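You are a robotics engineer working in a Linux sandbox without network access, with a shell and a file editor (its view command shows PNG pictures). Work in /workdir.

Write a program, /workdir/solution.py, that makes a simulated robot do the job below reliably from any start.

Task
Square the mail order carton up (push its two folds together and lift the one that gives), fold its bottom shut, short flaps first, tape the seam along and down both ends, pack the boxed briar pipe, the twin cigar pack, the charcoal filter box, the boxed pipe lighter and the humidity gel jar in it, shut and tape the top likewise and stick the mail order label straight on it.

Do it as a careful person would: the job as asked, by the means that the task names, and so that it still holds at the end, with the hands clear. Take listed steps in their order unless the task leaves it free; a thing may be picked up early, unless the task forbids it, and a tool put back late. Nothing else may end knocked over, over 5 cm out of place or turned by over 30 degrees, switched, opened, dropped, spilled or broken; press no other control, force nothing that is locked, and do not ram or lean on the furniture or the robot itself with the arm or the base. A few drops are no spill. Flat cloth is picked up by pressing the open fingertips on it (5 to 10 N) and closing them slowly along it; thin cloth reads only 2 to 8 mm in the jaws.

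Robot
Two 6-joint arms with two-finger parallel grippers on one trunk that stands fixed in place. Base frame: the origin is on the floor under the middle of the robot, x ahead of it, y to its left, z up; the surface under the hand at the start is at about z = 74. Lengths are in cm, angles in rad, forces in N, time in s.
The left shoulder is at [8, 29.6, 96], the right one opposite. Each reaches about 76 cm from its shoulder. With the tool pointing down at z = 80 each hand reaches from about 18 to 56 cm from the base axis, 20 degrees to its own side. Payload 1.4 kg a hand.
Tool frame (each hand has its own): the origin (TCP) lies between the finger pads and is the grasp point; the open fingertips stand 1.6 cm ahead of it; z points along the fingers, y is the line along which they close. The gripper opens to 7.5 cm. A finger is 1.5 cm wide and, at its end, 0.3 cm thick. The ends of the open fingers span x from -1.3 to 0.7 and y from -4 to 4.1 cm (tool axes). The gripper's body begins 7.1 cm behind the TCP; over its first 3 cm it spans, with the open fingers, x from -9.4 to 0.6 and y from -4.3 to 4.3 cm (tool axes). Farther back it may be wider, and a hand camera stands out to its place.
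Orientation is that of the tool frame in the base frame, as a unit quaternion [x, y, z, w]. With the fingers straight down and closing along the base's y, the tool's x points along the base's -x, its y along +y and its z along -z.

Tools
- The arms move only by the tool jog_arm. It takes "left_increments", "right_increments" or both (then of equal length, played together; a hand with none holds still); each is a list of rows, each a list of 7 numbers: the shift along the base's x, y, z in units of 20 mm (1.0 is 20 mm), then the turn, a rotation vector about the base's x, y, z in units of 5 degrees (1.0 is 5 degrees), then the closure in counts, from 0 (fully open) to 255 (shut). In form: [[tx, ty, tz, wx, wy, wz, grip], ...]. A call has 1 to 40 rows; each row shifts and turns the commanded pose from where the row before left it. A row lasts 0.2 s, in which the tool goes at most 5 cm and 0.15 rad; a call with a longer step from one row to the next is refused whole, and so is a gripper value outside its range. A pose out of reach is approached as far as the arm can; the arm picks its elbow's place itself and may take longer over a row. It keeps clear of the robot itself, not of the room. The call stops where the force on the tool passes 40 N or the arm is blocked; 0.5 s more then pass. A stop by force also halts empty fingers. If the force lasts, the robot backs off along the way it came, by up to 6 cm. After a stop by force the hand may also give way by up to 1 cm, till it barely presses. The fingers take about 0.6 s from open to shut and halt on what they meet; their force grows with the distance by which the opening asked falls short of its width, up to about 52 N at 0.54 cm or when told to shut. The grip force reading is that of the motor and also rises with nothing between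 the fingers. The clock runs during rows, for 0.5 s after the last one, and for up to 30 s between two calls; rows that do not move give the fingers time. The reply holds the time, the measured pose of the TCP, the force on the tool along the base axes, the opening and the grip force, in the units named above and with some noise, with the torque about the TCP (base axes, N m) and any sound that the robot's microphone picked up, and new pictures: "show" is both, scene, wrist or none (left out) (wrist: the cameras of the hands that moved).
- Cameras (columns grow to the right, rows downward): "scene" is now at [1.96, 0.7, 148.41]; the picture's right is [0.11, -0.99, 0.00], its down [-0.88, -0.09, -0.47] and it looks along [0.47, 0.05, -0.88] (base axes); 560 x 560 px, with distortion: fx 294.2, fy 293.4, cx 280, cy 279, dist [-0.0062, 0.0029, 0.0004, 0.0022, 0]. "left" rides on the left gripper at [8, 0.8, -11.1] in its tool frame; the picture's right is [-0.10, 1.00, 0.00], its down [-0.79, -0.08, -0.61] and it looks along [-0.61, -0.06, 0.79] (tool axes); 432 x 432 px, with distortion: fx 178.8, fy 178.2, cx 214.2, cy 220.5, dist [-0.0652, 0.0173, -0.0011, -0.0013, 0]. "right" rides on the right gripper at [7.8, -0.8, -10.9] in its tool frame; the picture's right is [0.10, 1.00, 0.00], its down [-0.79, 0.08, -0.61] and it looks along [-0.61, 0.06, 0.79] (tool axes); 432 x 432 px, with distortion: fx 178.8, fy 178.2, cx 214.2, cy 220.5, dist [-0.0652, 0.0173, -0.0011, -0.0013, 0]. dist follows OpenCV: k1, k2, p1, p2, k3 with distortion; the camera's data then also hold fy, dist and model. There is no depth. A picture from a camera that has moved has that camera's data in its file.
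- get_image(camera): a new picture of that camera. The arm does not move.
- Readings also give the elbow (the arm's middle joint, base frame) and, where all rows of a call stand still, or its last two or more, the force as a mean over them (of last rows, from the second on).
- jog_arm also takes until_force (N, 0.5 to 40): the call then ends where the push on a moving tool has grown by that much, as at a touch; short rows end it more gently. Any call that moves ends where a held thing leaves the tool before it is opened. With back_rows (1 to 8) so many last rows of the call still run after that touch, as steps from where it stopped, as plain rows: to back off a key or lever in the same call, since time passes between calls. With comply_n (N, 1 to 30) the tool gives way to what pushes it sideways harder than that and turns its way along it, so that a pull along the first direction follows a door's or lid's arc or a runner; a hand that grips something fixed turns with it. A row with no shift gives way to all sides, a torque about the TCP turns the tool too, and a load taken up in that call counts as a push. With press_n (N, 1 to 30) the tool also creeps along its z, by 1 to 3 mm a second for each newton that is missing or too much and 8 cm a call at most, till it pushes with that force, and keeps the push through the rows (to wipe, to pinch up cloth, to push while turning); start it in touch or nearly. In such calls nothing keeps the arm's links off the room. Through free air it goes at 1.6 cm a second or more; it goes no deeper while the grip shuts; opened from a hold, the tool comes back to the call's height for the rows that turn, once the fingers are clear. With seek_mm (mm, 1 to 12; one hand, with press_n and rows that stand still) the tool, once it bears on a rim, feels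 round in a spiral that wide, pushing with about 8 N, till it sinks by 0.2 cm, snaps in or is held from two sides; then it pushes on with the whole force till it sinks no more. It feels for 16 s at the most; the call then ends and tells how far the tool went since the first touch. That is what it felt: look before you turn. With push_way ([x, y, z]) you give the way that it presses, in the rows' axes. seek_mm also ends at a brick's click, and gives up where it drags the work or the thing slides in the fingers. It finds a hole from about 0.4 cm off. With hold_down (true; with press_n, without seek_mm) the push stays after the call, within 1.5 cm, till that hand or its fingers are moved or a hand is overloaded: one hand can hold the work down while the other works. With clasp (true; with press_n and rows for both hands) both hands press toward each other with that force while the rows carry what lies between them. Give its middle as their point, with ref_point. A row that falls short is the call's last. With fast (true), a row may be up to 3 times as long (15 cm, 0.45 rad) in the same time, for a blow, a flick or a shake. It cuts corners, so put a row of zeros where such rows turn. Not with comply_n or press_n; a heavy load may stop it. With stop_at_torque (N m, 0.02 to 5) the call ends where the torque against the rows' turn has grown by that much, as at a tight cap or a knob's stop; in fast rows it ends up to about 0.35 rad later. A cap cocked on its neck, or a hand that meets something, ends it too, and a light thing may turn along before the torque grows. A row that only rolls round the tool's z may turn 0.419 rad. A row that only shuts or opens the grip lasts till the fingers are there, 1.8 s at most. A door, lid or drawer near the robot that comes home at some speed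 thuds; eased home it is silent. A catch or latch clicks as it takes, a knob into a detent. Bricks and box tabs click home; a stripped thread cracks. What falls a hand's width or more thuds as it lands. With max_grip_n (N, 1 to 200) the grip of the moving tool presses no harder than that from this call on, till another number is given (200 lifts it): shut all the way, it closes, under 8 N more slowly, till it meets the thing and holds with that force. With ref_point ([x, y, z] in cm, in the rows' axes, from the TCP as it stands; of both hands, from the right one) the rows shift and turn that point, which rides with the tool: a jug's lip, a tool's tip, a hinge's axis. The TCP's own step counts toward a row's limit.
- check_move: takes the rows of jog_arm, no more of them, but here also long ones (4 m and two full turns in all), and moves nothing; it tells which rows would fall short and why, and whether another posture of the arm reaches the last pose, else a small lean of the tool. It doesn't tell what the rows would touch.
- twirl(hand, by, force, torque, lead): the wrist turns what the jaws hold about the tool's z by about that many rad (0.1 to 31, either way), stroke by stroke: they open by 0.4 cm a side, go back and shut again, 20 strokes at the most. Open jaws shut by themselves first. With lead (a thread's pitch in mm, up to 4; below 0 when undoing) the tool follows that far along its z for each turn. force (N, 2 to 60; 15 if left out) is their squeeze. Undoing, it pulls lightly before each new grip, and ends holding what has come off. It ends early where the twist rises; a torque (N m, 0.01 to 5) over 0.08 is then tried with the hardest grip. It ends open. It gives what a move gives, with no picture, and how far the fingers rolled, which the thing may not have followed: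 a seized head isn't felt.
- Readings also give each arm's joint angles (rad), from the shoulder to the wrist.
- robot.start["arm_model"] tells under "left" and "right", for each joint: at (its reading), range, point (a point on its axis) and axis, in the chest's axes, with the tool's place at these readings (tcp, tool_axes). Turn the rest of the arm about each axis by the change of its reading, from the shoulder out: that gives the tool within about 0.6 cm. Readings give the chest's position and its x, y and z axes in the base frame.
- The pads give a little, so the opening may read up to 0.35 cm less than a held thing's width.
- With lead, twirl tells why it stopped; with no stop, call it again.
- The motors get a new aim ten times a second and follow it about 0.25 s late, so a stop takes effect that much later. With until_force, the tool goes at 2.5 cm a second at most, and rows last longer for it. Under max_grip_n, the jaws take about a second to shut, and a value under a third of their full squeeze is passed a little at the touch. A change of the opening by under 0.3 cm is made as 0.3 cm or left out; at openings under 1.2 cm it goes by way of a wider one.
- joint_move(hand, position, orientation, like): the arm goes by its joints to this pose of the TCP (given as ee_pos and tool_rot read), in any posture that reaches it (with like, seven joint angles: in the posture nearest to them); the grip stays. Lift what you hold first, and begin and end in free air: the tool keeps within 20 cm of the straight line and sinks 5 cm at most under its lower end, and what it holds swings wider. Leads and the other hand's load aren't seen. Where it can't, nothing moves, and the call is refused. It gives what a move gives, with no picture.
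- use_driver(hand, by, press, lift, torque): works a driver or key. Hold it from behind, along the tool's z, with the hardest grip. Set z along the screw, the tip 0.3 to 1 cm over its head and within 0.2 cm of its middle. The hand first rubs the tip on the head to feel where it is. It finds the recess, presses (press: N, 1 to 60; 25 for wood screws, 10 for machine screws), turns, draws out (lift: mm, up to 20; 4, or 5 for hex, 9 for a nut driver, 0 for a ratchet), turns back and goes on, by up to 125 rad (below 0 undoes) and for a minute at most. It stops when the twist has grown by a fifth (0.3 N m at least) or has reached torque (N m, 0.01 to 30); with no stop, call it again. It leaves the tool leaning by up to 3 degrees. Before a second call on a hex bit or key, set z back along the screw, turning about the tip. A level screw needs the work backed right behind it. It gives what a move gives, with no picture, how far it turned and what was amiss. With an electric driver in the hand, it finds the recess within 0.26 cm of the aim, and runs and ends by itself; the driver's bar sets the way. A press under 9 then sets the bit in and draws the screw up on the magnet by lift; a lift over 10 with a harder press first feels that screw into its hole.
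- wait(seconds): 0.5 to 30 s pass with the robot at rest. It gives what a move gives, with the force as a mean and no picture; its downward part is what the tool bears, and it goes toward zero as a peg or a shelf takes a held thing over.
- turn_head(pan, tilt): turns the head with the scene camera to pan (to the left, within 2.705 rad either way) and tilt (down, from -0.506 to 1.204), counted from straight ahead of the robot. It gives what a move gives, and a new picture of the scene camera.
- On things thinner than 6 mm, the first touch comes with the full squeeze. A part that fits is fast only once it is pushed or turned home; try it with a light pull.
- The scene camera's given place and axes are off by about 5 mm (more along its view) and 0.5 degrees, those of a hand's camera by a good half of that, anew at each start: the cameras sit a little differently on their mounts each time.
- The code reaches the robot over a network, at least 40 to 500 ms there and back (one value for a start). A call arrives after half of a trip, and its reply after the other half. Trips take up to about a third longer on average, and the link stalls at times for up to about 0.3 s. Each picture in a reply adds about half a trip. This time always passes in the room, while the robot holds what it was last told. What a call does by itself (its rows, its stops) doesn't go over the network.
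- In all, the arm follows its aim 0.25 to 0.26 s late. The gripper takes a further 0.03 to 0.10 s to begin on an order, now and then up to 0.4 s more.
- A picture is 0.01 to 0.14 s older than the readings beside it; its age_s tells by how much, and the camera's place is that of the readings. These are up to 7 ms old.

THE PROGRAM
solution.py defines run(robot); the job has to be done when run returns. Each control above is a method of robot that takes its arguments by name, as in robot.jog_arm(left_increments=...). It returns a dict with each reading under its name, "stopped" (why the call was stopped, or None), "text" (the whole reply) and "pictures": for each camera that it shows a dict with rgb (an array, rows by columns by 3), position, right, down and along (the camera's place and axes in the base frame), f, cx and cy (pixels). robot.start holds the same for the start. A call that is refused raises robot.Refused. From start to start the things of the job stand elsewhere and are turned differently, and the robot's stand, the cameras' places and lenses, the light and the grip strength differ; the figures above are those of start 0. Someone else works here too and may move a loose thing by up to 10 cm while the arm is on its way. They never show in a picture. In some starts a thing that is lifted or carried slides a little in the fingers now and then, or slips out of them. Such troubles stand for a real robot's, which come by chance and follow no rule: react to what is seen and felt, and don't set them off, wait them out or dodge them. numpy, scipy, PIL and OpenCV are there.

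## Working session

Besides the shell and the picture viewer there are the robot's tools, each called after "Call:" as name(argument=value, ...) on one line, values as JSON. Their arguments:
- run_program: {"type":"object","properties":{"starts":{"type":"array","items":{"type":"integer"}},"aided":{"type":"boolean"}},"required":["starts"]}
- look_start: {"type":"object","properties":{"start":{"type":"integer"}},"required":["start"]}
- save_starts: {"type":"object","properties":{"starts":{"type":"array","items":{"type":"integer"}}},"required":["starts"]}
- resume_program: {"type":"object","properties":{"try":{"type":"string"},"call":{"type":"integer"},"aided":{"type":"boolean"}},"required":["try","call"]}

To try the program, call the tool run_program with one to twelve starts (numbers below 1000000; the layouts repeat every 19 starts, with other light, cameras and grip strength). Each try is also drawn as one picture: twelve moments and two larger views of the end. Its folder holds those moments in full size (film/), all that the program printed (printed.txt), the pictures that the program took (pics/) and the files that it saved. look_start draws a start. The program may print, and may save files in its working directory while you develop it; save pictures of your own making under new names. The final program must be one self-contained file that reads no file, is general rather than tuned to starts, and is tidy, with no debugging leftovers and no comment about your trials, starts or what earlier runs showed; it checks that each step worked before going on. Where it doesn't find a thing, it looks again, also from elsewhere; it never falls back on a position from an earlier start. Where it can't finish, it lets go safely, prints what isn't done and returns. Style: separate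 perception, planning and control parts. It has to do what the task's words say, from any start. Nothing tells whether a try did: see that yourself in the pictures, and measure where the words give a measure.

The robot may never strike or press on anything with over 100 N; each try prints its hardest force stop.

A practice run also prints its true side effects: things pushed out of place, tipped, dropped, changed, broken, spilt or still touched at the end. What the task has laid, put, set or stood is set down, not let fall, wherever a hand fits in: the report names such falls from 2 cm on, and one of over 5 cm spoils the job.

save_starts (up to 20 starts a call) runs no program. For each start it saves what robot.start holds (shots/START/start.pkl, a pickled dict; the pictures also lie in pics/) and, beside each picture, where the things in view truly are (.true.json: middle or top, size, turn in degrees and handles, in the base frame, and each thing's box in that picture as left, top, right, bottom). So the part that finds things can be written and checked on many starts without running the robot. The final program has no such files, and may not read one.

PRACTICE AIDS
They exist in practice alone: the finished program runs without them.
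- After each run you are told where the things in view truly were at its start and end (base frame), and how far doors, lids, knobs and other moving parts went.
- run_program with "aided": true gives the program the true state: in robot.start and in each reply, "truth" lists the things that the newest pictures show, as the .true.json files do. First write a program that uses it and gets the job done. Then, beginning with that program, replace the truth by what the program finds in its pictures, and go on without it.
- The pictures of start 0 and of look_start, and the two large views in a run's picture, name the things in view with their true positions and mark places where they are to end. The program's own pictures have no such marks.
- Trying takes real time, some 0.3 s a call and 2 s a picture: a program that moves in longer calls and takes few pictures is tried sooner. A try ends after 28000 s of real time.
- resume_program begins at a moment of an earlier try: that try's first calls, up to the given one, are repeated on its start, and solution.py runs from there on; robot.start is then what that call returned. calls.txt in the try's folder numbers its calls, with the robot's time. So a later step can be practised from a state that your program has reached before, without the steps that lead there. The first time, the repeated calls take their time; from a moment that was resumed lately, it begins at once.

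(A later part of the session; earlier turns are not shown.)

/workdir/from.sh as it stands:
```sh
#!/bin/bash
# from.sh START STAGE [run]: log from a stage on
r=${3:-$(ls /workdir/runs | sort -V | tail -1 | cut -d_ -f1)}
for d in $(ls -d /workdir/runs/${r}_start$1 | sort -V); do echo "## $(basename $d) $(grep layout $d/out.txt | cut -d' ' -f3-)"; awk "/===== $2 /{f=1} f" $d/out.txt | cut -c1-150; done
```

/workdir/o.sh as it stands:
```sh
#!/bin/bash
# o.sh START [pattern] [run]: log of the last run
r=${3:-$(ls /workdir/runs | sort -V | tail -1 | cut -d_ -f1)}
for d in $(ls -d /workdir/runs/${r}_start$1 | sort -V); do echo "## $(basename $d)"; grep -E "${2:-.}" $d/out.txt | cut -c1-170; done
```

Call:
run_program(starts=[9,14,7,13,2,5], aided=true)

```text
start 9: the program ran to its end; ended at 621 s after 257 calls; force stops 0; side effects: none; picture: runs/060_start9/film.png
truly, at the start (base frame, cm): mail order carton middle [37.0, 3.4, 74.2], turned -98.0 degrees; boxed briar pipe middle [58.5, 10.2, 75.9], turned -84.0 degrees; mail order carton inside top [32.6, 4.0, 82.8], turned -98.0 degrees; twin cigar pack middle [38.0, 39.1, 75.3], turned -84.0 degrees; charcoal filter box middle [46.7, 32.5, 75.7], turned 101.0 degrees; boxed pipe lighter middle [58.4, 27.5, 75.4], turned 21.0 degrees; humidity gel jar middle [27.9, 29.9, 75.9], turned -30.0 degrees; mail order label middle [48.9, -35.1, 81.5], turned -98.0 degrees; red tape gun middle [32.0, -47.0, 76.9], turned 2.0 degrees; label feeder middle [51.5, -35.4, 77.7], turned -98.0 degrees; mail order carton right wall middle [34.2, -17.4, 74.5], turned to 2.0 degrees (shut 90.0, open 0.0); mail order carton right bottom flap middle [25.2, -16.2, 74.5], turned to -0.0 degrees (shut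 90.0, open 0.0); mail order carton back wall middle [34.7, -13.4, 75.2], turned to 178.0 degrees (shut 90.0, open 0.0); mail order carton back bottom flap middle [25.4, -12.1, 75.2], turned to 0.0 degrees (shut 90.0, open 0.0); mail order carton back top flap middle [44.0, -14.7, 75.2], turned to 0.0 degrees (shut 90.0, open 0.0)
truly, at the end (base frame, cm): mail order carton middle [42.6, 10.9, 79.2], turned -89.0 degrees; boxed briar pipe middle [30.7, 6.9, 76.6], turned -89.0 degrees; mail order carton inside top [33.9, 10.7, 74.8], turned -89.0 degrees; twin cigar pack middle [36.9, 7.2, 76.0], turned -87.0 degrees; charcoal filter box middle [50.8, 38.8, 75.7], turned 90.0 degrees; boxed pipe lighter middle [58.4, 27.5, 75.4], turned 21.0 degrees; humidity gel jar middle [27.9, 29.9, 75.9], turned -30.0 degrees; mail order label middle [48.9, -35.1, 81.5], turned -98.0 degrees; mail order carton left top flap middle [33.6, 23.0, 88.2], turned to 0.7 degrees (shut 90.0, open 0.0); mail order carton left wall middle [33.6, 23.0, 79.2], turned to 87.7 degrees (shut 90.0, open 0.0); mail order carton back top flap middle [25.3, 9.8, 88.6], turned to 1.1 degrees (shut 90.0, open 0.0); mail order carton front top flap middle [42.5, 10.9, 88.6], turned to 1.2 degrees (shut 90.0, open 0.0); red tape gun middle [30.1, -48.5, 76.9], turned 8.0 degrees; mail order carton left bottom flap middle [33.9, 18.7, 74.6], turned to 89.9 degrees (shut 90.0, open 0.0); mail order carton back wall middle [25.2, 9.8, 79.2], turned to 92.3 degrees (shut 90.0, open 0.0); mail order carton right top flap middle [34.2, -2.3, 88.2], turned to 0.4 degrees (shut 90.0, open 0.0)
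truly, parts that move: mail order carton right wall turns from 90 (shut) to 0 (open) degrees: 2 at the start, 2 to 135 on the way, 87.7 at the end; mail order carton right bottom flap turns from 90 (shut) to 0 (open) degrees: -0 at the start, -0 to 152.5 on the way, 89.9 at the end; mail order carton back wall turns from 90 (shut) to 0 (open) degrees: 178 at the start, 45 to 178 on the way, 92.3 at the end; mail order carton back bottom flap turns from 90 (shut) to 0 (open) degrees: 0 at the start, -4.3 to 90.3 on the way, 90.2 at the end; mail order carton back top flap turns from 90 (shut) to 0 (open) degrees: 0 at the start, -1.5 to 1.3 on the way, 1.1 at the end; mail order carton left wall turns from 90 (shut) to 0 (open) degrees: 2 at the start, 2 to 135 on the way, 87.7 at the end; mail order carton left top flap turns from 90 (shut) to 0 (open) degrees: 0 at the start, 0 to 3.9 on the way, 0.7 at the end; mail order carton left bottom flap turns from 90 (shut) to 0 (open) degrees: 0 at the start, 0 to 146.5 on the way, 89.9 at the end

start 14: the program ran to its end; ended at 270 s after 106 calls; force stops 0; side effects: wc carton back bottom is still touched; picture: runs/060_start14/film.png
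truly, at the start (base frame, cm): mail order carton middle [47.5, 2.0, 74.2], turned -93.0 degrees; boxed briar pipe middle [68.4, 19.7, 75.9], turned -28.0 degrees; mail order carton inside top [43.1, 2.2, 82.8], turned -93.0 degrees; twin cigar pack middle [59.0, 34.3, 75.3], turned 73.0 degrees; charcoal filter box middle [49.0, 43.2, 75.7], turned -147.0 degrees; boxed pipe lighter middle [45.7, 21.8, 75.4], turned -101.0 degrees; humidity gel jar middle [34.9, 23.8, 75.9], turned 72.0 degrees; mail order label middle [62.4, -35.5, 81.5], turned -93.0 degrees; mail order carton front bottom flap middle [38.2, 2.5, 74.2], turned to 0.0 degrees (shut 90.0, open 0.0); mail order carton back bottom flap middle [37.2, -14.5, 75.2], turned to 0.0 degrees (shut 90.0, open 0.0); mail order carton left bottom flap middle [38.8, 6.5, 74.9], turned to 0.0 degrees (shut 90.0, open 0.0); mail order carton back wall middle [46.6, -15.0, 75.2], turned to 178.0 degrees (shut 90.0, open 0.0); mail order carton left wall middle [47.8, 6.0, 74.9], turned to 2.0 degrees (shut 90.0, open 0.0); mail order carton front top flap middle [56.9, 1.4, 74.2], turned to 0.0 degrees (shut 90.0, open 0.0); mail order carton back top flap middle [55.9, -15.5, 75.2], turned to 0.0 degrees (shut 90.0, open 0.0); mail order carton left top flap middle [56.7, 5.4, 74.9], turned to 0.0 degrees (shut 90.0, open 0.0)
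truly, at the end (base frame, cm): mail order carton middle [33.4, -20.4, 87.8], turned -86.0 degrees; boxed briar pipe middle [68.4, 19.7, 75.9], turned -28.0 degrees; mail order carton inside top [42.0, -19.8, 92.3], turned -86.0 degrees; twin cigar pack middle [59.0, 34.3, 75.3], turned 73.0 degrees; charcoal filter box middle [49.0, 43.2, 75.7], turned -147.0 degrees; humidity gel jar middle [39.0, 32.9, 75.9], turned 81.0 degrees; mail order label middle [62.4, -35.5, 81.5], turned -93.0 degrees; mail order carton back bottom flap middle [48.9, -14.2, 97.2], turned to 7.9 degrees (shut 90.0, open 0.0); mail order carton left bottom flap middle [40.5, -4.7, 96.9], turned to -0.3 degrees (shut 90.0, open 0.0); mail order carton left wall middle [40.5, -4.6, 88.0], turned to 107.7 degrees (shut 90.0, open 0.0); mail order carton back wall middle [49.6, -14.1, 87.9], turned to 72.3 degrees (shut 90.0, open 0.0); mail order carton right bottom flap middle [42.4, -30.0, 96.7], turned to -0.0 degrees (shut 90.0, open 0.0); mail order carton front bottom flap middle [33.4, -20.5, 97.1], turned to 0.3 degrees (shut 90.0, open 0.0); mail order carton right wall middle [42.4, -29.9, 87.7], turned to 107.7 degrees (shut 90.0, open 0.0); mail order carton left top flap middle [40.6, -4.6, 79.0], turned to 0.9 degrees (shut 90.0, open 0.0); mail order carton back top flap middle [49.7, -14.0, 78.5], turned to -1.4 degrees (shut 90.0, open 0.0)
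truly, parts that move: mail order carton front bottom flap turns from 90 (shut) to 0 (open) degrees: 0 at the start, 0 to 0.3 on the way, 0.3 at the end; mail order carton back bottom flap turns from 90 (shut) to 0 (open) degrees: 0 at the start, -5.1 to 7.9 on the way, 7.9 at the end; mail order carton left bottom flap turns from 90 (shut) to 0 (open) degrees: 0 at the start, -0.4 to 2.3 on the way, -0.3 at the end; mail order carton back wall turns from 90 (shut) to 0 (open) degrees: 178 at the start, 45 to 178 on the way, 72.3 at the end; mail order carton left wall turns from 90 (shut) to 0 (open) degrees: 2 at the start, 2 to 135 on the way, 107.7 at the end; mail order carton front top flap turns from 90 (shut) to 0 (open) degrees: 0 at the start, 0 to 3.1 on the way, 3.1 at the end; mail order carton back top flap turns from 90 (shut) to 0 (open) degrees: 0 at the start, -1.4 to 0 on the way, -1.4 at the end; mail order carton left top flap turns from 90 (shut) to 0 (open) degrees: 0 at the start, 0 to 3.7 on the way, 0.9 at the end

start 7: the program ran to its end; ended at 298 s after 131 calls; force stops 0; side effects: wc carton left bottom is still touched; wc carton back bottom is still touched; picture: runs/060_start7/film.png
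truly, at the start (base frame, cm): mail order carton middle [43.3, -2.9, 74.2], turned -72.0 degrees; boxed briar pipe middle [60.4, 32.0, 75.9], turned 88.0 degrees; mail order carton inside top [39.0, -4.2, 82.8], turned -72.0 degrees; twin cigar pack middle [49.2, 29.6, 75.3], turned -72.0 degrees; charcoal filter box middle [37.8, 15.9, 75.7], turned -33.0 degrees; boxed pipe lighter middle [60.4, 17.6, 75.4], turned 57.0 degrees; humidity gel jar middle [37.4, 25.6, 75.9], turned 74.0 degrees; mail order label middle [68.3, -33.8, 81.5], turned -103.0 degrees; mail order carton front bottom flap middle [34.4, -5.7, 74.2], turned to 0.0 degrees (shut 90.0, open 0.0); mail order carton left bottom flap middle [33.5, -1.8, 74.9], turned to 0.0 degrees (shut 90.0, open 0.0); mail order carton back bottom flap middle [39.5, -21.9, 75.2], turned to 0.0 degrees (shut 90.0, open 0.0); mail order carton left wall middle [42.1, 1.0, 74.9], turned to 2.0 degrees (shut 90.0, open 0.0); mail order carton back wall middle [48.4, -19.1, 75.2], turned to 178.0 degrees (shut 90.0, open 0.0); mail order carton front top flap middle [52.3, 0.0, 74.2], turned to 0.0 degrees (shut 90.0, open 0.0); mail order carton left top flap middle [50.7, 3.7, 74.9], turned to 0.0 degrees (shut 90.0, open 0.0); mail order carton back top flap middle [57.4, -16.2, 75.2], turned to 0.0 degrees (shut 90.0, open 0.0)
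truly, at the end (base frame, cm): mail order carton middle [38.4, -28.4, 88.0], turned -73.0 degrees; boxed briar pipe middle [48.2, 44.7, 75.9], turned -61.0 degrees; mail order carton inside top [46.5, -25.8, 92.7], turned -73.0 degrees; twin cigar pack middle [44.7, 33.0, 75.3], turned -30.0 degrees; charcoal filter box middle [26.6, 27.2, 75.7], turned -90.0 degrees; boxed pipe lighter middle [36.2, 44.8, 75.4], turned -60.0 degrees; humidity gel jar middle [37.4, 25.6, 75.9], turned 74.0 degrees; mail order label middle [68.3, -33.8, 81.5], turned -103.0 degrees; mail order carton back bottom flap middle [45.7, -13.3, 97.3], turned to 8.7 degrees (shut 90.0, open 0.0); mail order carton left bottom flap middle [38.1, -8.5, 96.6], turned to -4.3 degrees (shut 90.0, open 0.0); mail order carton left wall middle [38.7, -8.8, 87.6], turned to 135.0 degrees (shut 90.0, open 0.0); mail order carton back wall middle [46.7, -13.3, 88.0], turned to 45.0 degrees (shut 90.0, open 0.0); mail order carton front bottom flap middle [38.1, -28.2, 97.4], turned to 0.8 degrees (shut 90.0, open 0.0); mail order carton right bottom flap middle [46.0, -32.7, 97.4], turned to -0.0 degrees (shut 90.0, open 0.0); mail order carton left top flap middle [39.1, -9.0, 78.6], turned to 0.1 degrees (shut 90.0, open 0.0); mail order carton right wall middle [46.3, -32.9, 88.4], turned to 135.0 degrees (shut 90.0, open 0.0)
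truly, parts that move: mail order carton front bottom flap turns from 90 (shut) to 0 (open) degrees: 0 at the start, 0 to 0.8 on the way, 0.8 at the end; mail order carton left bottom flap turns from 90 (shut) to 0 (open) degrees: 0 at the start, -4.3 to 2.4 on the way, -4.3 at the end; mail order carton back bottom flap turns from 90 (shut) to 0 (open) degrees: 0 at the start, -4.4 to 8.7 on the way, 8.7 at the end; mail order carton left wall turns from 90 (shut) to 0 (open) degrees: 2 at the start, 2 to 135 on the way, 135 at the end; mail order carton back wall turns from 90 (shut) to 0 (open) degrees: 178 at the start, 45 to 178 on the way, 45 at the end; mail order carton front top flap turns from 90 (shut) to 0 (open) degrees: 0 at the start, 0 to 0 on the way, 0 at the end; mail order carton left top flap turns from 90 (shut) to 0 (open) degrees: 0 at the start, 0 to 1.2 on the way, 0.1 at the end; mail order carton back top flap turns from 90 (shut) to 0 (open) degrees: 0 at the start, 0 to 0 on the way, 0 at the end

start 13: the program ran to its end; ended at 269 s after 120 calls; force stops 0; side effects: wc carton back bottom is still touched; wc carton front bottom is still touched; picture: runs/060_start13/film.png
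truly, at the start (base frame, cm): mail order carton middle [42.6, 4.1, 74.2], turned -101.0 degrees; boxed briar pipe middle [51.7, 35.2, 75.9], turned -85.0 degrees; mail order carton inside top [38.3, 5.0, 82.8], turned -101.0 degrees; twin cigar pack middle [43.8, 31.0, 75.3], turned -93.0 degrees; charcoal filter box middle [35.2, 28.3, 75.7], turned -115.0 degrees; boxed pipe lighter middle [30.2, 41.8, 75.4], turned 45.0 degrees; humidity gel jar middle [25.6, 32.8, 75.9], turned -81.0 degrees; mail order label middle [68.4, -28.1, 81.5], turned -104.0 degrees; mail order carton back bottom flap middle [30.1, -10.7, 75.2], turned to 0.0 degrees (shut 90.0, open 0.0); mail order carton back wall middle [39.3, -12.5, 75.2], turned to 178.0 degrees (shut 90.0, open 0.0); mail order carton front bottom flap middle [33.4, 6.0, 74.2], turned to 0.0 degrees (shut 90.0, open 0.0); mail order carton left bottom flap middle [34.6, 9.8, 74.9], turned to 0.0 degrees (shut 90.0, open 0.0); mail order carton left wall middle [43.4, 8.0, 74.9], turned to 2.0 degrees (shut 90.0, open 0.0); mail order carton back top flap middle [48.4, -14.4, 75.2], turned to 0.0 degrees (shut 90.0, open 0.0); mail order carton front top flap middle [51.8, 2.2, 74.2], turned to 0.0 degrees (shut 90.0, open 0.0); mail order carton left top flap middle [52.3, 6.2, 74.9], turned to 0.0 degrees (shut 90.0, open 0.0)
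truly, at the end (base frame, cm): mail order carton middle [24.4, -6.8, 87.6], turned -78.0 degrees; boxed briar pipe middle [53.7, 39.0, 75.9], turned -90.0 degrees; mail order carton inside top [32.9, -4.9, 92.1], turned -78.0 degrees; twin cigar pack middle [43.8, 31.0, 75.3], turned -93.0 degrees; boxed pipe lighter middle [30.2, 41.8, 75.4], turned 45.0 degrees; humidity gel jar middle [25.6, 32.8, 75.9], turned -81.0 degrees; mail order label middle [68.4, -28.1, 81.5], turned -104.0 degrees; mail order carton left bottom flap middle [31.0, 2.9, 92.4], turned to 89.4 degrees (shut 90.0, open 0.0); mail order carton right bottom flap middle [34.9, -13.4, 92.4], turned to 89.2 degrees (shut 90.0, open 0.0); mail order carton back bottom flap middle [37.7, -4.6, 94.5], turned to 66.1 degrees (shut 90.0, open 0.0); mail order carton left wall middle [30.3, 7.2, 87.6], turned to 87.7 degrees (shut 90.0, open 0.0); mail order carton front bottom flap middle [28.4, -5.9, 93.9], turned to 73.5 degrees (shut 90.0, open 0.0); mail order carton back wall middle [41.5, -3.7, 87.6], turned to 92.3 degrees (shut 90.0, open 0.0); mail order carton right wall middle [35.6, -17.6, 87.6], turned to 87.7 degrees (shut 90.0, open 0.0); mail order carton left top flap middle [30.3, 7.2, 78.6], turned to 0.0 degrees (shut 90.0, open 0.0); mail order carton right top flap middle [35.6, -17.6, 78.6], turned to 1.3 degrees (shut 90.0, open 0.0)
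truly, parts that move: mail order carton back bottom flap turns from 90 (shut) to 0 (open) degrees: 0 at the start, -4.7 to 66.1 on the way, 66.1 at the end; mail order carton back wall turns from 90 (shut) to 0 (open) degrees: 178 at the start, 45.7 to 178 on the way, 92.3 at the end; mail order carton front bottom flap turns from 90 (shut) to 0 (open) degrees: 0 at the start, 0 to 73.5 on the way, 73.5 at the end; mail order carton left bottom flap turns from 90 (shut) to 0 (open) degrees: 0 at the start, 0 to 148.2 on the way, 89.4 at the end; mail order carton left wall turns from 90 (shut) to 0 (open) degrees: 2 at the start, 2 to 134.3 on the way, 87.7 at the end; mail order carton back top flap turns from 90 (shut) to 0 (open) degrees: 0 at the start, -3 to 0.7 on the way, -3 at the end; mail order carton front top flap turns from 90 (shut) to 0 (open) degrees: 0 at the start, -0.4 to 1.6 on the way, 0.3 at the end; mail order carton left top flap turns from 90 (shut) to 0 (open) degrees: 0 at the start, 0 to 3.1 on the way, 0 at the end

start 2: the program ran to its end; ended at 331 s after 145 calls; force stops 0; side effects: wc carton back bottom is still touched; picture: runs/060_start2/film.png
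truly, at the start (base frame, cm): mail order carton middle [47.9, -8.3, 74.2], turned -83.0 degrees; boxed briar pipe middle [69.9, 3.8, 75.9], turned -16.0 degrees; mail order carton inside top [43.5, -8.9, 82.8], turned -83.0 degrees; twin cigar pack middle [54.0, 27.5, 75.3], turned -89.0 degrees; charcoal filter box middle [52.2, 12.1, 75.7], turned -156.0 degrees; boxed pipe lighter middle [38.0, 33.1, 75.4], turned -171.0 degrees; humidity gel jar middle [42.4, 9.7, 75.9], turned 122.0 degrees; mail order label middle [70.1, -32.8, 81.5], turned -85.0 degrees; mail order carton left bottom flap middle [38.5, -5.5, 74.9], turned to 0.0 degrees (shut 90.0, open 0.0); mail order carton front bottom flap middle [38.6, -9.5, 74.2], turned to 0.0 degrees (shut 90.0, open 0.0); mail order carton back bottom flap middle [40.8, -26.4, 75.2], turned to 0.0 degrees (shut 90.0, open 0.0); mail order carton left wall middle [47.4, -4.3, 74.9], turned to 2.0 degrees (shut 90.0, open 0.0); mail order carton back wall middle [50.1, -25.1, 75.2], turned to 178.0 degrees (shut 90.0, open 0.0); mail order carton left top flap middle [56.3, -3.2, 74.9], turned to 0.0 degrees (shut 90.0, open 0.0); mail order carton front top flap middle [57.2, -7.1, 74.2], turned to 0.0 degrees (shut 90.0, open 0.0); mail order carton back top flap middle [59.4, -23.9, 75.2], turned to 0.0 degrees (shut 90.0, open 0.0)
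truly, at the end (base frame, cm): mail order carton middle [40.9, -21.2, 87.7], turned -84.0 degrees; boxed briar pipe middle [35.1, 47.7, 75.9], turned 61.0 degrees; mail order carton inside top [49.4, -20.4, 92.3], turned -84.0 degrees; twin cigar pack middle [53.6, 35.9, 75.3], turned 119.0 degrees; charcoal filter box middle [50.8, 50.6, 75.7], turned 120.0 degrees; boxed pipe lighter middle [38.0, 33.1, 75.4], turned -171.0 degrees; humidity gel jar middle [41.6, 41.5, 75.9], turned 123.0 degrees; mail order label middle [70.1, -32.8, 81.5], turned -85.0 degrees; mail order carton back bottom flap middle [52.7, -9.4, 97.2], turned to 7.1 degrees (shut 90.0, open 0.0); mail order carton left bottom flap middle [45.5, -2.6, 96.7], turned to -2.6 degrees (shut 90.0, open 0.0); mail order carton back wall middle [53.4, -9.3, 87.9], turned to 51.3 degrees (shut 90.0, open 0.0); mail order carton left wall middle [45.8, -2.7, 87.8], turned to 128.7 degrees (shut 90.0, open 0.0); mail order carton front bottom flap middle [40.8, -21.2, 97.0], turned to 0.6 degrees (shut 90.0, open 0.0); mail order carton right bottom flap middle [48.3, -27.9, 96.8], turned to -0.0 degrees (shut 90.0, open 0.0); mail order carton right wall middle [48.5, -27.8, 87.8], turned to 128.7 degrees (shut 90.0, open 0.0); mail order carton left top flap middle [45.9, -2.7, 78.8], turned to -0.2 degrees (shut 90.0, open 0.0)
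truly, parts that move: mail order carton left bottom flap turns from 90 (shut) to 0 (open) degrees: 0 at the start, -6.3 to 2.4 on the way, -2.6 at the end; mail order carton front bottom flap turns from 90 (shut) to 0 (open) degrees: 0 at the start, 0 to 0.6 on the way, 0.6 at the end; mail order carton back bottom flap turns from 90 (shut) to 0 (open) degrees: 0 at the start, -4.7 to 11.5 on the way, 7.1 at the end; mail order carton left wall turns from 90 (shut) to 0 (open) degrees: 2 at the start, 2 to 135 on the way, 128.7 at the end; mail order carton back wall turns from 90 (shut) to 0 (open) degrees: 178 at the start, 45 to 178 on the way, 51.3 at the end; mail order carton left top flap turns from 90 (shut) to 0 (open) degrees: 0 at the start, -0.2 to 2.2 on the way, -0.2 at the end; mail order carton front top flap turns from 90 (shut) to 0 (open) degrees: 0 at the start, 0 to 3.4 on the way, 3.4 at the end; mail order carton back top flap turns from 90 (shut) to 0 (open) degrees: 0 at the start, -1.5 to 0 on the way, -1.1 at the end

start 5: the program ran to its end; ended at 425 s after 208 calls; force stops 0; side effects: wc carton back bottom is still touched; picture: runs/060_start5/film.png
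truly, at the start (base frame, cm): mail order carton middle [45.3, -7.8, 74.2], turned -57.0 degrees; boxed briar pipe middle [66.0, 13.5, 75.9], turned 26.0 degrees; mail order carton inside top [41.6, -10.2, 82.8], turned -57.0 degrees; twin cigar pack middle [51.7, 20.7, 75.3], turned -76.0 degrees; charcoal filter box middle [44.1, 13.9, 75.7], turned -75.0 degrees; boxed pipe lighter middle [60.3, 28.6, 75.4], turned -11.0 degrees; humidity gel jar middle [33.8, 15.0, 75.9], turned 126.0 degrees; mail order label middle [74.2, -41.8, 81.5], turned -95.0 degrees; mail order carton left bottom flap middle [35.6, -9.4, 74.9], turned to 0.0 degrees (shut 90.0, open 0.0); mail order carton front bottom flap middle [37.5, -12.9, 74.2], turned to 0.0 degrees (shut 90.0, open 0.0); mail order carton left wall middle [43.1, -4.4, 74.9], turned to 2.0 degrees (shut 90.0, open 0.0); mail order carton back bottom flap middle [46.8, -27.1, 75.2], turned to 0.0 degrees (shut 90.0, open 0.0); mail order carton left top flap middle [50.6, 0.5, 74.9], turned to 0.0 degrees (shut 90.0, open 0.0); mail order carton front top flap middle [53.2, -2.6, 74.2], turned to 0.0 degrees (shut 90.0, open 0.0); mail order carton back wall middle [54.7, -22.0, 75.2], turned to 178.0 degrees (shut 90.0, open 0.0); mail order carton back top flap middle [62.5, -16.8, 75.2], turned to 0.0 degrees (shut 90.0, open 0.0)
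truly, at the end (base frame, cm): mail order carton middle [38.4, -20.4, 87.7], turned -81.0 degrees; boxed briar pipe middle [59.3, 17.9, 75.9], turned -30.0 degrees; mail order carton inside top [47.0, -19.0, 92.1], turned -81.0 degrees; twin cigar pack middle [47.7, 41.7, 75.3], turned 0.0 degrees; charcoal filter box middle [44.8, 32.9, 75.7], turned 0.0 degrees; boxed pipe lighter middle [60.3, 28.6, 75.4], turned -11.0 degrees; humidity gel jar middle [33.0, 32.9, 75.9], turned 123.0 degrees; mail order label middle [74.2, -41.8, 81.5], turned -95.0 degrees; mail order carton back bottom flap middle [50.8, -9.0, 97.0], turned to 8.0 degrees (shut 90.0, open 0.0); mail order carton left bottom flap middle [42.7, -2.0, 96.6], turned to -2.4 degrees (shut 90.0, open 0.0); mail order carton back wall middle [51.4, -8.9, 87.7], turned to 57.0 degrees (shut 90.0, open 0.0); mail order carton left wall middle [42.8, -2.1, 87.7], turned to 123.0 degrees (shut 90.0, open 0.0); mail order carton front bottom flap middle [38.5, -20.4, 97.0], turned to 0.5 degrees (shut 90.0, open 0.0); mail order carton right bottom flap middle [47.1, -27.2, 96.7], turned to -1.2 degrees (shut 90.0, open 0.0); mail order carton right wall middle [47.1, -27.1, 87.7], turned to 123.0 degrees (shut 90.0, open 0.0); mail order carton left top flap middle [42.8, -2.1, 78.7], turned to -0.2 degrees (shut 90.0, open 0.0)
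truly, parts that move: mail order carton left bottom flap turns from 90 (shut) to 0 (open) degrees: 0 at the start, -6.9 to 3.5 on the way, -2.4 at the end; mail order carton front bottom flap turns from 90 (shut) to 0 (open) degrees: 0 at the start, 0 to 1.2 on the way, 0.5 at the end; mail order carton left wall turns from 90 (shut) to 0 (open) degrees: 2 at the start, 2 to 135 on the way, 123 at the end; mail order carton back bottom flap turns from 90 (shut) to 0 (open) degrees: 0 at the start, -1.9 to 12.4 on the way, 8 at the end; mail order carton left top flap turns from 90 (shut) to 0 (open) degrees: 0 at the start, -0.2 to 3.8 on the way, -0.2 at the end; mail order carton front top flap turns from 90 (shut) to 0 (open) degrees: 0 at the start, -0.1 to 1.2 on the way, 0 at the end; mail order carton back wall turns from 90 (shut) to 0 (open) degrees: 178 at the start, 45 to 178 on the way, 57 at the end; mail order carton back top flap turns from 90 (shut) to 0 (open) degrees: 0 at the start, -1.1 to 1.3 on the way, 1.3 at the end
```

```bash
cd /workdir; ./o.sh '*' 'END|square_up6[79]|===== ([4-9]|1[0-9])'
```

```text
## 060_start2
105 square_up67 R(-1.3,-1.0,-1.7) W135  
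106 square_up69 L(-0.3,-0.1,-0.4) R(-0.1,-0.1,-0.2) W80  
144 END TROUBLE the near flap is not in the fingers
## 060_start5
171 square_up67 L(0.0,0.5,-0.2) R(-0.5,-0.8,-0.8) W133 lt4  
172 square_up69 L(-0.0,-0.1,-0.2) R(-0.0,-0.1,0.0) W74  
207 END TROUBLE the near flap is not in the fingers
## 060_start7
102 square_up67 R(-1.1,-0.7,-1.4) W135  
103 square_up69 L(-0.1,-0.2,-0.6) R(0.2,0.0,-0.0) W78  
130 END TROUBLE the left flap did not fold
## 060_start9
61 square_up67 L(-0.1,0.0,-0.4) R(-0.3,0.1,-0.2) W135 lt4  
62 square_up69 L(0.0,-0.1,-0.2) R(-0.4,0.1,-0.1) W80 lt1  
124 ===== 4 tape the bottom
177 ===== 5 turn the carton over
202 ===== 6 pack the cigar pack
221 ===== 7 pack the pipe box
240 ===== 8 pack the gel jar
256 END TROUBLE the gel jar is not where it was seen
## 060_start13
64 square_up67 L(0.1,-0.2,-0.1) R(-0.1,0.5,0.1) W134 lt3  
65 square_up69 L(0.1,-0.2,-0.2) R(-0.1,0.1,0.1) W62  
119 END TROUBLE the far flap did not fold
## 060_start14
69 square_up67 R(-0.5,0.3,-0.3) W135 lt4  
70 square_up69 L(-0.1,0.1,-0.6) R(0.1,-0.0,-0.2) W80  
105 END TROUBLE the near flap is not in the fingers
```

```bash
cd /workdir && for s in 14 7 2 5; do ./from.sh $s 3 | grep -v plan | sed -n '1p;6,18p'; done; ./from.sh 13 3 | grep -v plan
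```

```text
## 060_start14 (46.0,2.0,-10.0) (40.0,-14.0,5.0) (46.0,-6.0,50.0) (46.0,2.0,0.0) (44.0,12.0,0.0) (42.0,-14.0,10.0) (48.0,-10.0,55.0)
79 stand_up82 R(-6.3,1.2,-5.4) fb-2  stopped in row 5 (right hand): the held thing left the tool; the commanded pose is now the measured one
80 stand_up82 L(-0.0,-0.2,0.1) R(-0.1,0.2,-0.2)w0.28 ft3  
81 stand_up88 R(-0.3,-0.0,0.1)  
82 stand_up90 R(1.3,0.7,1.8) W84 fb5  
83   SEE 1 (45.7,-11.4,3.6) s86 [-3 -5  3  7] err (-3.5,0.7,-0.9)4.5 > (1.9,0.3,-0.9)3.0
86   SEE 0 (45.7,-11.4,3.6) s86 [-3 -5  3  7] err (1.9,0.3,-0.9)3.0 > (1.9,0.3,-0.9)3.0
87 fold_short129 L(-0.0,-0.0,-0.2) lt1  
88 fold_short133 L(-0.0,-0.6,0.4) R(0.8,1.0,1.7)  
89 fold_short133 L(-0.1,0.7,-0.5) R(0.2,0.7,1.3) W96  
90 fold_short133 L(0.0,1.8,-0.0) R(-0.0,-0.3,1.0)  
91 fold_short133 L(0.8,2.7,0.4)w0.00 R(-0.0,-1.7,0.5) W110  
92 fold_short133  
93 fold_short133  
## 060_start7 (42.0,2.0,-15.0) (38.0,-14.0,10.0) (42.0,-8.0,50.0) (46.0,-4.0,0.0) (36.0,6.0,5.0) (38.0,-14.0,10.0) (48.0,-8.0,55.0)
112 stand_up82 R(-7.3,2.1,-6.6)  stopped in row 3 (right hand): the held thing left the tool; the commanded pose is now the measured one
113 stand_up82 L(0.1,-0.0,-0.1) R(-0.1,0.3,-0.2)w0.27  
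114 stand_up88 R(-0.0,0.0,0.1) W76  
115 stand_up90 R(1.3,0.5,1.4) fb7  
116   SEE 1 (42.1,-11.2,9.6) s79 [-13  -2   0   2] err (-3.3,0.6,-0.7)4.0 > (0.7,0.1,-0.7)1.8
119   SEE 1 (41.4,-11.3,9.6) s79 [-9 -3  9  2] err (0.7,0.1,-0.7)1.8 > (0.1,0.0,-0.7)1.7
120 fold_short129 L(0.0,-0.0,-0.1)  
121 fold_short133 L(0.3,-0.5,0.2) R(0.6,0.5,1.1) W85  
122 fold_short133 L(-0.4,-0.7,-0.5) R(0.1,0.5,0.9) W106  
123 fold_short133 L(-0.5,0.0,-0.1) W116  
124 fold_short133 L(0.3,0.8,0.4)w3.63 R(-0.4,-0.7,0.1) W135  
125 fold_short133 L(0.0,2.2,2.6)w3.51 R(-1.1,-0.3,0.2)  
126 fold_short133  
## 060_start2 (48.0,2.0,-5.0) (44.0,-10.0,5.0) (48.0,2.0,50.0) (50.0,-8.0,10.0) (44.0,8.0,0.0) (46.0,-14.0,10.0) (50.0,-10.0,60.0)
115 stand_up82 R(-6.6,0.7,-5.5)  stopped in row 5 (right hand): the held thing left the tool; the commanded pose is now the measured one
116 stand_up82 L(0.1,-0.0,-0.3) R(-0.3,0.2,-0.2)w0.27 W77 ft3  
117 stand_up88 R(0.1,0.1,-0.1)  
118 stand_up90 R(1.4,0.4,1.7) fb6  
119   SEE 1 (49.5,-7.4,4.6) s78 [-6 -8 -1  5] err (-3.7,0.4,-0.8)4.2 > (1.6,0.3,-0.8)2.5
122   SEE 0 (49.5,-7.4,4.6) s78 [-6 -8 -1  5] err (1.6,0.3,-0.8)2.5 > (1.6,0.3,-0.8)2.5
123 fold_short129 L(0.0,-0.0,-0.4)  
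124 fold_short133 L(0.3,-0.7,-1.0) R(0.2,0.4,1.3) W85  
125 fold_short133 L(-0.3,0.1,-1.0) R(-0.0,0.3,0.9) W103  
126 fold_short133 L(-0.3,0.9,-0.6) R(-0.1,-0.3,0.7) W113  
127 fold_short133 L(0.4,1.5,0.3)w2.02 R(0.3,-1.4,0.2) W135 lb-3  
128 fold_short133 L(0.5,1.4,0.2)  
129 fold_short133 L(0.5,1.3,0.2)  
## 060_start5 (46.0,-8.0,10.0) (42.0,-10.0,10.0) (46.0,-6.0,50.0) (48.0,-6.0,0.0) (40.0,12.0,0.0) (44.0,-16.0,15.0) (48.0,-8.0,60.0)
181 stand_up82 R(0.1,-0.2,0.0)w0.27 W70 fb3  
182 stand_up88 R(-0.3,-0.0,-0.1) W75 fb-2  
183 stand_up90 R(1.2,0.1,1.4) W69 fb12  
184   SEE 1 (45.7,-6.6,10.7) s69 [-1 -2 14  1] err (-3.5,-1.1,-0.2)4.0 > (0.2,0.0,-0.2)0.5
187   SEE 1 (45.4,-6.7,11.2) s68 [-1 -2 12  0] err (0.3,0.0,-0.2)0.6 > (-0.0,-0.1,-0.2)0.6
188 fold_short129 L(0.1,0.1,0.0) lt-0  
189 fold_short133 L(0.8,0.7,0.2) R(0.4,0.4,1.1) W80 lb4  
190 fold_short133 L(-0.5,0.1,-0.7) R(0.1,0.3,1.1) W106 lb-1  
191 fold_short133 L(-0.5,0.5,-0.3) R(0.0,0.2,1.0) W118  
192 fold_short133 L(1.0,1.6,1.0)w3.60 R(0.3,-0.7,1.1) W135 lb-5  
193 fold_short133 L(1.6,2.8,3.2) R(0.1,-0.8,1.0)  
194 fold_short133  
195 fold_short133  
## 060_start13 (42.0,4.0,-15.0) (34.0,-6.0,15.0) (38.0,-12.0,45.0) (44.0,4.0,0.0) (34.0,8.0,0.0) (42.0,-10.0,15.0) (44.0,-14.0,45.0)
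68 ===== 3 fold the bottom shut
71   SEE 1 (40.4,0.7,-16.9) s62 [-3  2 -2 -1] err (-0.1,-0.1,-0.0)0.2 > (-0.6,0.0,0.0)0.6
72 stand_up80 R(-0.1,0.0,-0.1)  
73 stand_up81 R(-0.1,0.1,-0.1)w1.73  
74 stand_up82 R(-0.1,0.2,-0.1)w0.28 fb-4  
75 stand_up88 R(0.6,0.4,0.1) W77  
76 stand_up90 R(0.0,0.1,1.1) fb2  
77   SEE 1 (34.0,-3.2,14.5) s78 [-1 -1  2  1] err (-0.1,1.4,-0.2)3.6 > (-0.1,0.1,-0.2)0.5
80   SEE 1 (33.9,-3.3,14.9) s77 [ 0 -1  1  0] err (-0.1,0.1,-0.2)0.5 > (-0.2,-0.0,-0.2)0.5
81 fold_short129 L(0.1,0.0,-0.1) lt0  
82 fold_short133 L(0.4,-0.5,0.3) W84 lb6  
83 fold_short133 L(0.1,0.3,-0.3) W87 lb16  
84 fold_short133 L(-0.4,1.0,-0.4) R(0.2,0.0,1.0) lb24  
85 fold_short133 L(0.6,0.8,-0.3)w0.00 W90 lb51  
86 fold_short133 L(1.6,1.2,0.2) lb78  
87 fold_short133 L(-0.0,0.2,-0.5) lb124  
88 fold_short133 L(-0.1,0.2,-0.1) R(0.1,-0.2,0.9) W86 lb148  
89 fold_short138 L(0.0,0.0,0.1) lb96  
92   SEE 1 (34.1,-5.0,13.8) s88 [-2  0  1 72] err (-0.0,-0.1,-0.0)0.4 > (-0.0,0.0,-0.0)0.3
93 pinch_near142 L(-0.0,-0.0,-0.3)  
94 pinch_near143 L(0.1,-0.1,-0.2)w0.25 lb87  
95 release96 R(-0.1,0.1,0.5)w3.48 lb80 fb-1  
96 release97 R(0.4,0.2,-0.4) lb78  
99   SEE 1 (34.0,-5.1,14.3) s88 [ 1  0  0 72] err (0.0,0.1,-0.0)0.2 > (-0.1,-0.0,-0.0)0.1
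100 fold_short129 R(0.1,0.1,-0.0)  
101 fold_short133 L(0.2,-0.2,-0.0) R(-0.3,0.8,0.2) rb3  
102 fold_short133 R(-0.2,0.3,-0.1) W92 rb13  
103 fold_short133 R(0.3,-0.4,-0.3) rb25  
104 fold_short133 R(0.3,-0.4,0.1) rb45  
105 fold_short133 R(0.3,-0.2,0.3) rb76  
106 fold_short133 R(-0.2,-0.1,-0.5) W88 rb119  
107 fold_short133 R(-0.2,-0.5,-0.4) rb152  
108 fold_short138 R(-0.1,0.1,0.1) rb79  
111   SEE 1 (34.0,-5.3,14.4) s88 [ 0 76 -3 73] err (-0.2,0.1,-0.0)0.3 > (-0.2,-0.0,-0.0)0.3
112 fold_long_149 R(-1.0,-0.7,-1.3) lb103 rb103  
113 fold_long_150 L(-0.1,-0.0,-0.3) nb55  
114 fold_long_152 R(-0.0,0.1,0.1) lb89 rb86  
115 fold_long_153 L(-0.1,0.0,-0.3) nb72  
118   SEE 1 (34.2,-5.2,14.2) s88 [72 89 -2 85] err (-0.4,-0.1,0.1)0.4 > (-0.2,-0.0,0.1)0.2
119 fold_long_156 L(-1.0,0.1,-0.4) R(1.1,0.6,2.5) rb89 fb66 nt-3  
119 END TROUBLE the far flap did not fold
120 
```

```bash
cd /workdir && ./from.sh 9 3 | grep -vE 'plan .* 0\.[0-4] |pick1|put1'
```

```text
## 060_start9 (38.0,12.0,5.0) (34.0,-12.0,10.0) (36.0,-14.0,40.0) (40.0,10.0,10.0) (34.0,10.0,0.0) (38.0,-14.0,10.0) (46.0,-10.0,45.0)
65 ===== 3 fold the bottom shut
68   SEE 1 (37.6,12.1,1.9) s71 [ 0  0 -2  0] err (0.1,1.2,-0.3)2.4 > (-0.2,1.2,-0.3)2.4
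69 stand_up80 R(-0.2,0.2,-0.1)  
70 stand_up81 R(-0.0,0.2,0.2)w1.63 fb-3  
71 stand_up82 R(0.1,0.2,0.1)w0.26 ft4  
72 stand_up88 R(0.1,-0.1,-0.1)  
73 stand_up90 R(0.2,0.4,1.0) W82 fb2  
74   SEE 1 (34.1,-10.8,11.0) s80 [ 0  2  0 -3] err (-0.3,1.4,-0.3)3.0 > (-0.2,-0.2,-0.3)0.7
77   SEE 1 (34.6,-11.1,10.2) s81 [-2  4  4 -4] err (-0.2,-0.2,-0.3)0.7 > (0.3,-0.5,-0.3)0.8
78 fold_short129 L(0.0,-0.0,-0.1)  
79 fold_short133 L(0.4,-0.5,0.4) R(0.0,0.7,0.9) W87 lb11  
80 fold_short133 L(0.0,0.3,0.0) lb24  
81 fold_short133 L(-0.1,1.0,0.5) R(0.1,0.2,0.7) W90 lb29  
82 fold_short133 L(0.7,0.3,-0.3)w0.00 lb61  
83 fold_short133 L(1.4,0.5,-0.2) R(-0.1,0.2,0.7) lb87  
84 fold_short133 L(-0.2,0.6,-0.9) lb124  
85 fold_short133 L(-0.4,0.9,-0.6) R(0.0,0.0,0.7) W86 lb146 ft1  
86 fold_short138 L(-0.0,-0.2,-0.1) lb87  
89   SEE 1 (34.2,-11.2,8.9) s89 [ 2  0  3 73] err (0.7,-1.3,0.1)1.8 > (0.2,-0.0,0.1)0.3
90 pinch_near142 L(0.2,0.1,-0.3)  
91 pinch_near143 L(0.1,0.1,-0.4)w0.26 lb84  
92 release96 R(-0.0,0.1,0.4)w3.48 fb-0  
93 release97 R(-0.1,0.1,-0.3) lb79  
96   SEE 1 (34.2,-11.3,8.7) s88 [ 0  1  1 72] err (0.1,-0.0,0.1)0.2 > (0.0,-0.1,0.1)0.2
97 fold_short129 R(0.0,-0.0,0.1)  
98 fold_short133 L(0.2,-0.1,-0.3) R(-0.5,0.8,0.3) W88  
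99 fold_short133 R(-0.3,0.4,-0.0) W92 rb12  
100 fold_short133 R(0.0,-0.4,-0.1) rb24  
101 fold_short133 R(-0.1,0.0,0.1) rb49  
102 fold_short133 R(-0.1,0.1,-0.1) rb80  
103 fold_short133 R(-0.2,-0.2,-0.4) W88 rb118  
104 fold_short133 R(-0.2,-0.5,-0.3) rb152  
105 fold_short138 R(-0.0,0.1,0.0) rb81  
108   SEE 1 (34.3,-11.4,9.7) s87 [-1 78 -1 73] err (-0.1,0.0,-0.0)0.2 > (-0.0,-0.1,-0.0)0.2
109 fold_long_149 R(-0.9,-0.6,-1.2) lb101 rb102  
110 fold_long_150 L(-0.2,-0.0,-0.4) nb55  
111 fold_long_152 R(-0.0,-0.1,-0.0) lb89 rb86  
112 fold_long_153 L(-0.2,0.1,-0.3) nb72  
115   SEE 1 (34.5,-11.2,8.5) s88 [72 88 -1 86] err (-0.2,-0.2,0.1)0.4 > (0.1,0.1,0.1)0.2
116 fold_long_156 L(-0.9,0.2,-0.5) R(0.9,0.0,2.1) rb89 fb73  
117 fold_long_158 R(0.1,-0.1,-0.2) fb38  
119 fold_long_161 L(0.2,-0.0,-0.2) nb41  
120 fold_long_164 L(-0.1,-0.4,-0.1)  
121 release96 L(-0.1,-0.4,-0.1)w3.06  
122 release97 L(0.3,-0.2,0.3)  
124   SEE 1 (36.2,-14.2,40.0) s88 [39 83 38 87] err (-0.2,0.3,0.1)0.4 > (-0.1,0.1,0.1)0.2
124 ===== 4 tape the bottom
128   CONFIRM tape gun 1 (32.1,-46.9,3.1) tap(0.1,0.1,1.1)
142   CONFIRM tape gun 1 (29.9,-48.9,8.0) tap(-0.1,-0.3,0.0)
146   plan tape178 l 1.2 28 0
149   SEE 1 (36.5,-14.7,39.9) s88 [40 83 35 87] err (-0.1,0.1,0.1)0.2 > (0.2,-0.4,0.1)0.5
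150 tape179 L(-1.2,0.4,-0.7) nb90 fb84 ft-4  
150   plan tape182 r 0.0
154   SEE 1 (37.0,-13.6,40.0) s88 [90 90 89 90] err (-0.5,-1.1,0.1)1.3 > (0.0,-0.1,0.1)0.1
155 tape184 R(-0.0,-0.1,0.2)  
156 tape186 R(-1.1,0.6,-0.5) rip 
157 tape186 R(0.2,0.0,-0.0)  
158 tape186 L(-1.3,0.3,-0.5) R(-0.5,-0.1,-0.3) fb90 rrip 
159 tape187 L(-0.3,0.1,-0.5)  
160   SEE 1 (36.8,-13.8,39.9) s88 [90 90 89 90] err (0.3,0.1,0.1)0.3 > (0.1,-0.0,0.1)0.1
161 tape191 R(-0.2,-0.2,-0.5) rrrip 
162 tape191 R(-0.0,0.0,-0.2) rip 
163 tape191 R(-0.2,0.1,-0.4) rip 
164 tape191 L(0.1,-0.2,-0.5) R(0.7,0.4,1.4) snap 
165 tape191 R(-0.0,0.0,-0.4)  
166 tape194 L(-0.0,-0.1,-0.3) ft-0  
177   SEE 1 (37.3,-14.4,42.4) s88 [90 90 89 90] err (-0.6,0.9,0.1)1.1 > (0.1,-0.0,0.1)0.1
177 ===== 5 turn the carton over
182   SEE 1 (37.0,-14.2,42.4) s88 [89 90 89 90] err (0.0,-0.0,0.1)0.1 > (-0.3,0.2,0.1)0.3
183 turn_over205 L(0.7,-0.5,0.2) R(-0.3,0.3,-0.4)  
184 turn_over207 L(0.3,-0.5,0.2) R(-0.1,0.6,0.7)  
185 turn_over208 L(0.1,-0.1,-0.1) R(0.1,-0.0,-0.4)  
188   SEE 1 (40.1,9.7,9.0) s91 [ 0  0 -4  1] err (-0.2,-0.1,0.0)0.3 > (-0.1,-0.0,0.0)0.1
191   SEE 1 (40.1,9.6,8.8) s92 [ 2  0 -5  1] err (-0.1,0.1,0.0)0.3 > (-0.1,-0.0,0.0)0.2
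192 stand_up80 R(-0.0,-0.2,-0.4)  
193 stand_up81 R(0.2,0.1,0.4)w1.69 ft-3  stopped in row 5 (right hand): the held thing left the tool; the commanded pose is now the measured one
194 stand_up81 L(0.0,-0.1,0.1)  
195 stand_up82 R(-0.2,0.3,-0.0)w0.26 ft4  
196 stand_up88 R(-0.1,-0.1,0.1) ft-2  
197 stand_up90 R(0.2,0.7,0.2) ft1  
198   SEE 1 (34.1,10.4,1.0) s93 [1 0 1 1] err (-0.2,-0.5,0.0)0.7 > (0.0,0.1,0.0)0.1
199 release96 R(0.2,0.5,0.0)w3.45  
200 release97 R(-0.1,0.1,-0.3)  
202   SEE 1 (34.1,10.4,1.0) s93 [0 0 0 1] err (0.0,0.1,0.0)0.1 > (0.0,0.1,0.0)0.1
202 ===== 6 pack the cigar pack
203   plan pack217 l 1.2 -30 2 0 0
206   CONFIRM cigar pack 1 (39.2,47.4,-60.6) cig(0.0,-0.2,-0.6)
213   SEE 1 (34.1,10.4,1.1) s92 [1 0 0 0] err (-0.0,0.1,0.0)0.1 > (0.0,0.0,0.0)0.1
221   SEE 1 (34.1,10.4,1.0) s93 [0 0 0 1] err (0.0,0.0,0.0)0.1 > (0.0,0.1,0.0)0.1
221 ===== 7 pack the pipe box
225   CONFIRM pipe box 1 (58.6,10.2,-84.0) pip(0.1,0.0,0.0)
232   SEE 1 (34.1,10.4,1.1) s93 [1 0 1 0] err (-0.0,0.1,0.0)0.1 > (0.0,0.1,0.0)0.2
240   SEE 1 (33.9,10.4,1.1) s93 [0 0 1 1] err (0.2,0.1,0.0)0.3 > (0.0,0.1,0.0)0.1
240 ===== 8 pack the gel jar
241   plan pack217 l 0.5 -42 0 0 300
244   CONFIRM gel jar 0 (28.0,29.9,-13.0) gel(0.1,-0.0,0.0)
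246   plan pack217 l 0.5 -42 0 0 300
249   CONFIRM gel jar 0 (28.0,29.9,-13.2) gel(0.1,-0.0,0.0)
251   plan pack217 l 0.5 -42 0 0 300
254   CONFIRM gel jar 0 (28.0,29.9,-13.0) gel(0.1,-0.0,0.0)
256 END TROUBLE the gel jar is not where it was seen
257 
```

```bash
cd /workdir && cat rd.py m.py; python3 m.py 0,0,560,560 0.95 3 9:243,244l,177
```

```text
import glob,pickle,functools,json,cv2
@functools.lru_cache(None)
def runlog(d): return pickle.load(open(d+'/log.pkl','rb'))
@functools.lru_cache(None)
def picmap(d):
    M={}
    for cam in('scene','left','right'):
        F=sorted(glob.glob(f'{d}/pics/*_{cam}.png'),key=lambda p:int(p.split('/')[-1].split('_')[0]))
        C=[n for n,w,r in runlog(d)[0] if cam in r['cams']]
        M.update({(n,cam):f for n,f in zip(C[::-1],F[::-1])})
    return M
def rdir(r):
    run,st=r.split('_') if '_' in r else (sorted(glob.glob('/workdir/runs/*'))[-1].split('/')[-1][:3],r); return f'/workdir/runs/{int(run):03d}_start{st}'
def picture(d,n,cam):
    f=picmap(d)[n,cam]; return {**json.load(open(f[:-3]+'json')),'rgb':cv2.imread(f)[:,:,::-1]}
#!/usr/bin/env python3
"""m.py crop scale cols  RUN_START:call[l|r],call.. ...   (crop 'x0,y0,x1,y1' or -)"""
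import sys,glob,cv2,numpy as np
from mont import grid,label
from rd import *
crop=sys.argv[1]; sc=float(sys.argv[2]); ims=[]
last=sorted(glob.glob('/workdir/runs/*'))[-1].split('/')[-1][:3]
for a in sys.argv[4:]:
    r,cs=a.split(':'); run,st=r.split('_') if '_' in r else (last,r); d=f'/workdir/runs/{int(run):03d}_start{st}'
    for c in cs.split(','):
        cam={'l':'left','r':'right'}.get(c[-1],'scene'); c=c.rstrip('lr')
        for n in (range(int(c.split('-')[0]),int(c.split('-')[1])+1) if '-' in c else [int(c)]):
            if (n,cam) not in picmap(d): continue
            im=cv2.imread(picmap(d)[n,cam])
            if crop!='-':
                x0,y0,x1,y1=map(int,crop.split(',')); im=im[y0:y1,x0:x1] if cam=='scene' else cv2.resize(im,(y1-y0,)*2,interpolation=cv2.INTER_AREA) if sc<1.5 else cv2.resize(im,(int((y1-y0)*sc),)*2,interpolation=cv2.INTER_AREA)
            if cam=='scene' or crop=='-' or sc<1.5: im=cv2.resize(im,None,fx=sc,fy=sc,interpolation=cv2.INTER_CUBIC if sc>1 else cv2.INTER_AREA)
            ims.append(label(im[:,:,::-1],f'{st}:{n}{cam[0]}'))
grid(ims,int(sys.argv[3]))
(532, 1596, 3)
```

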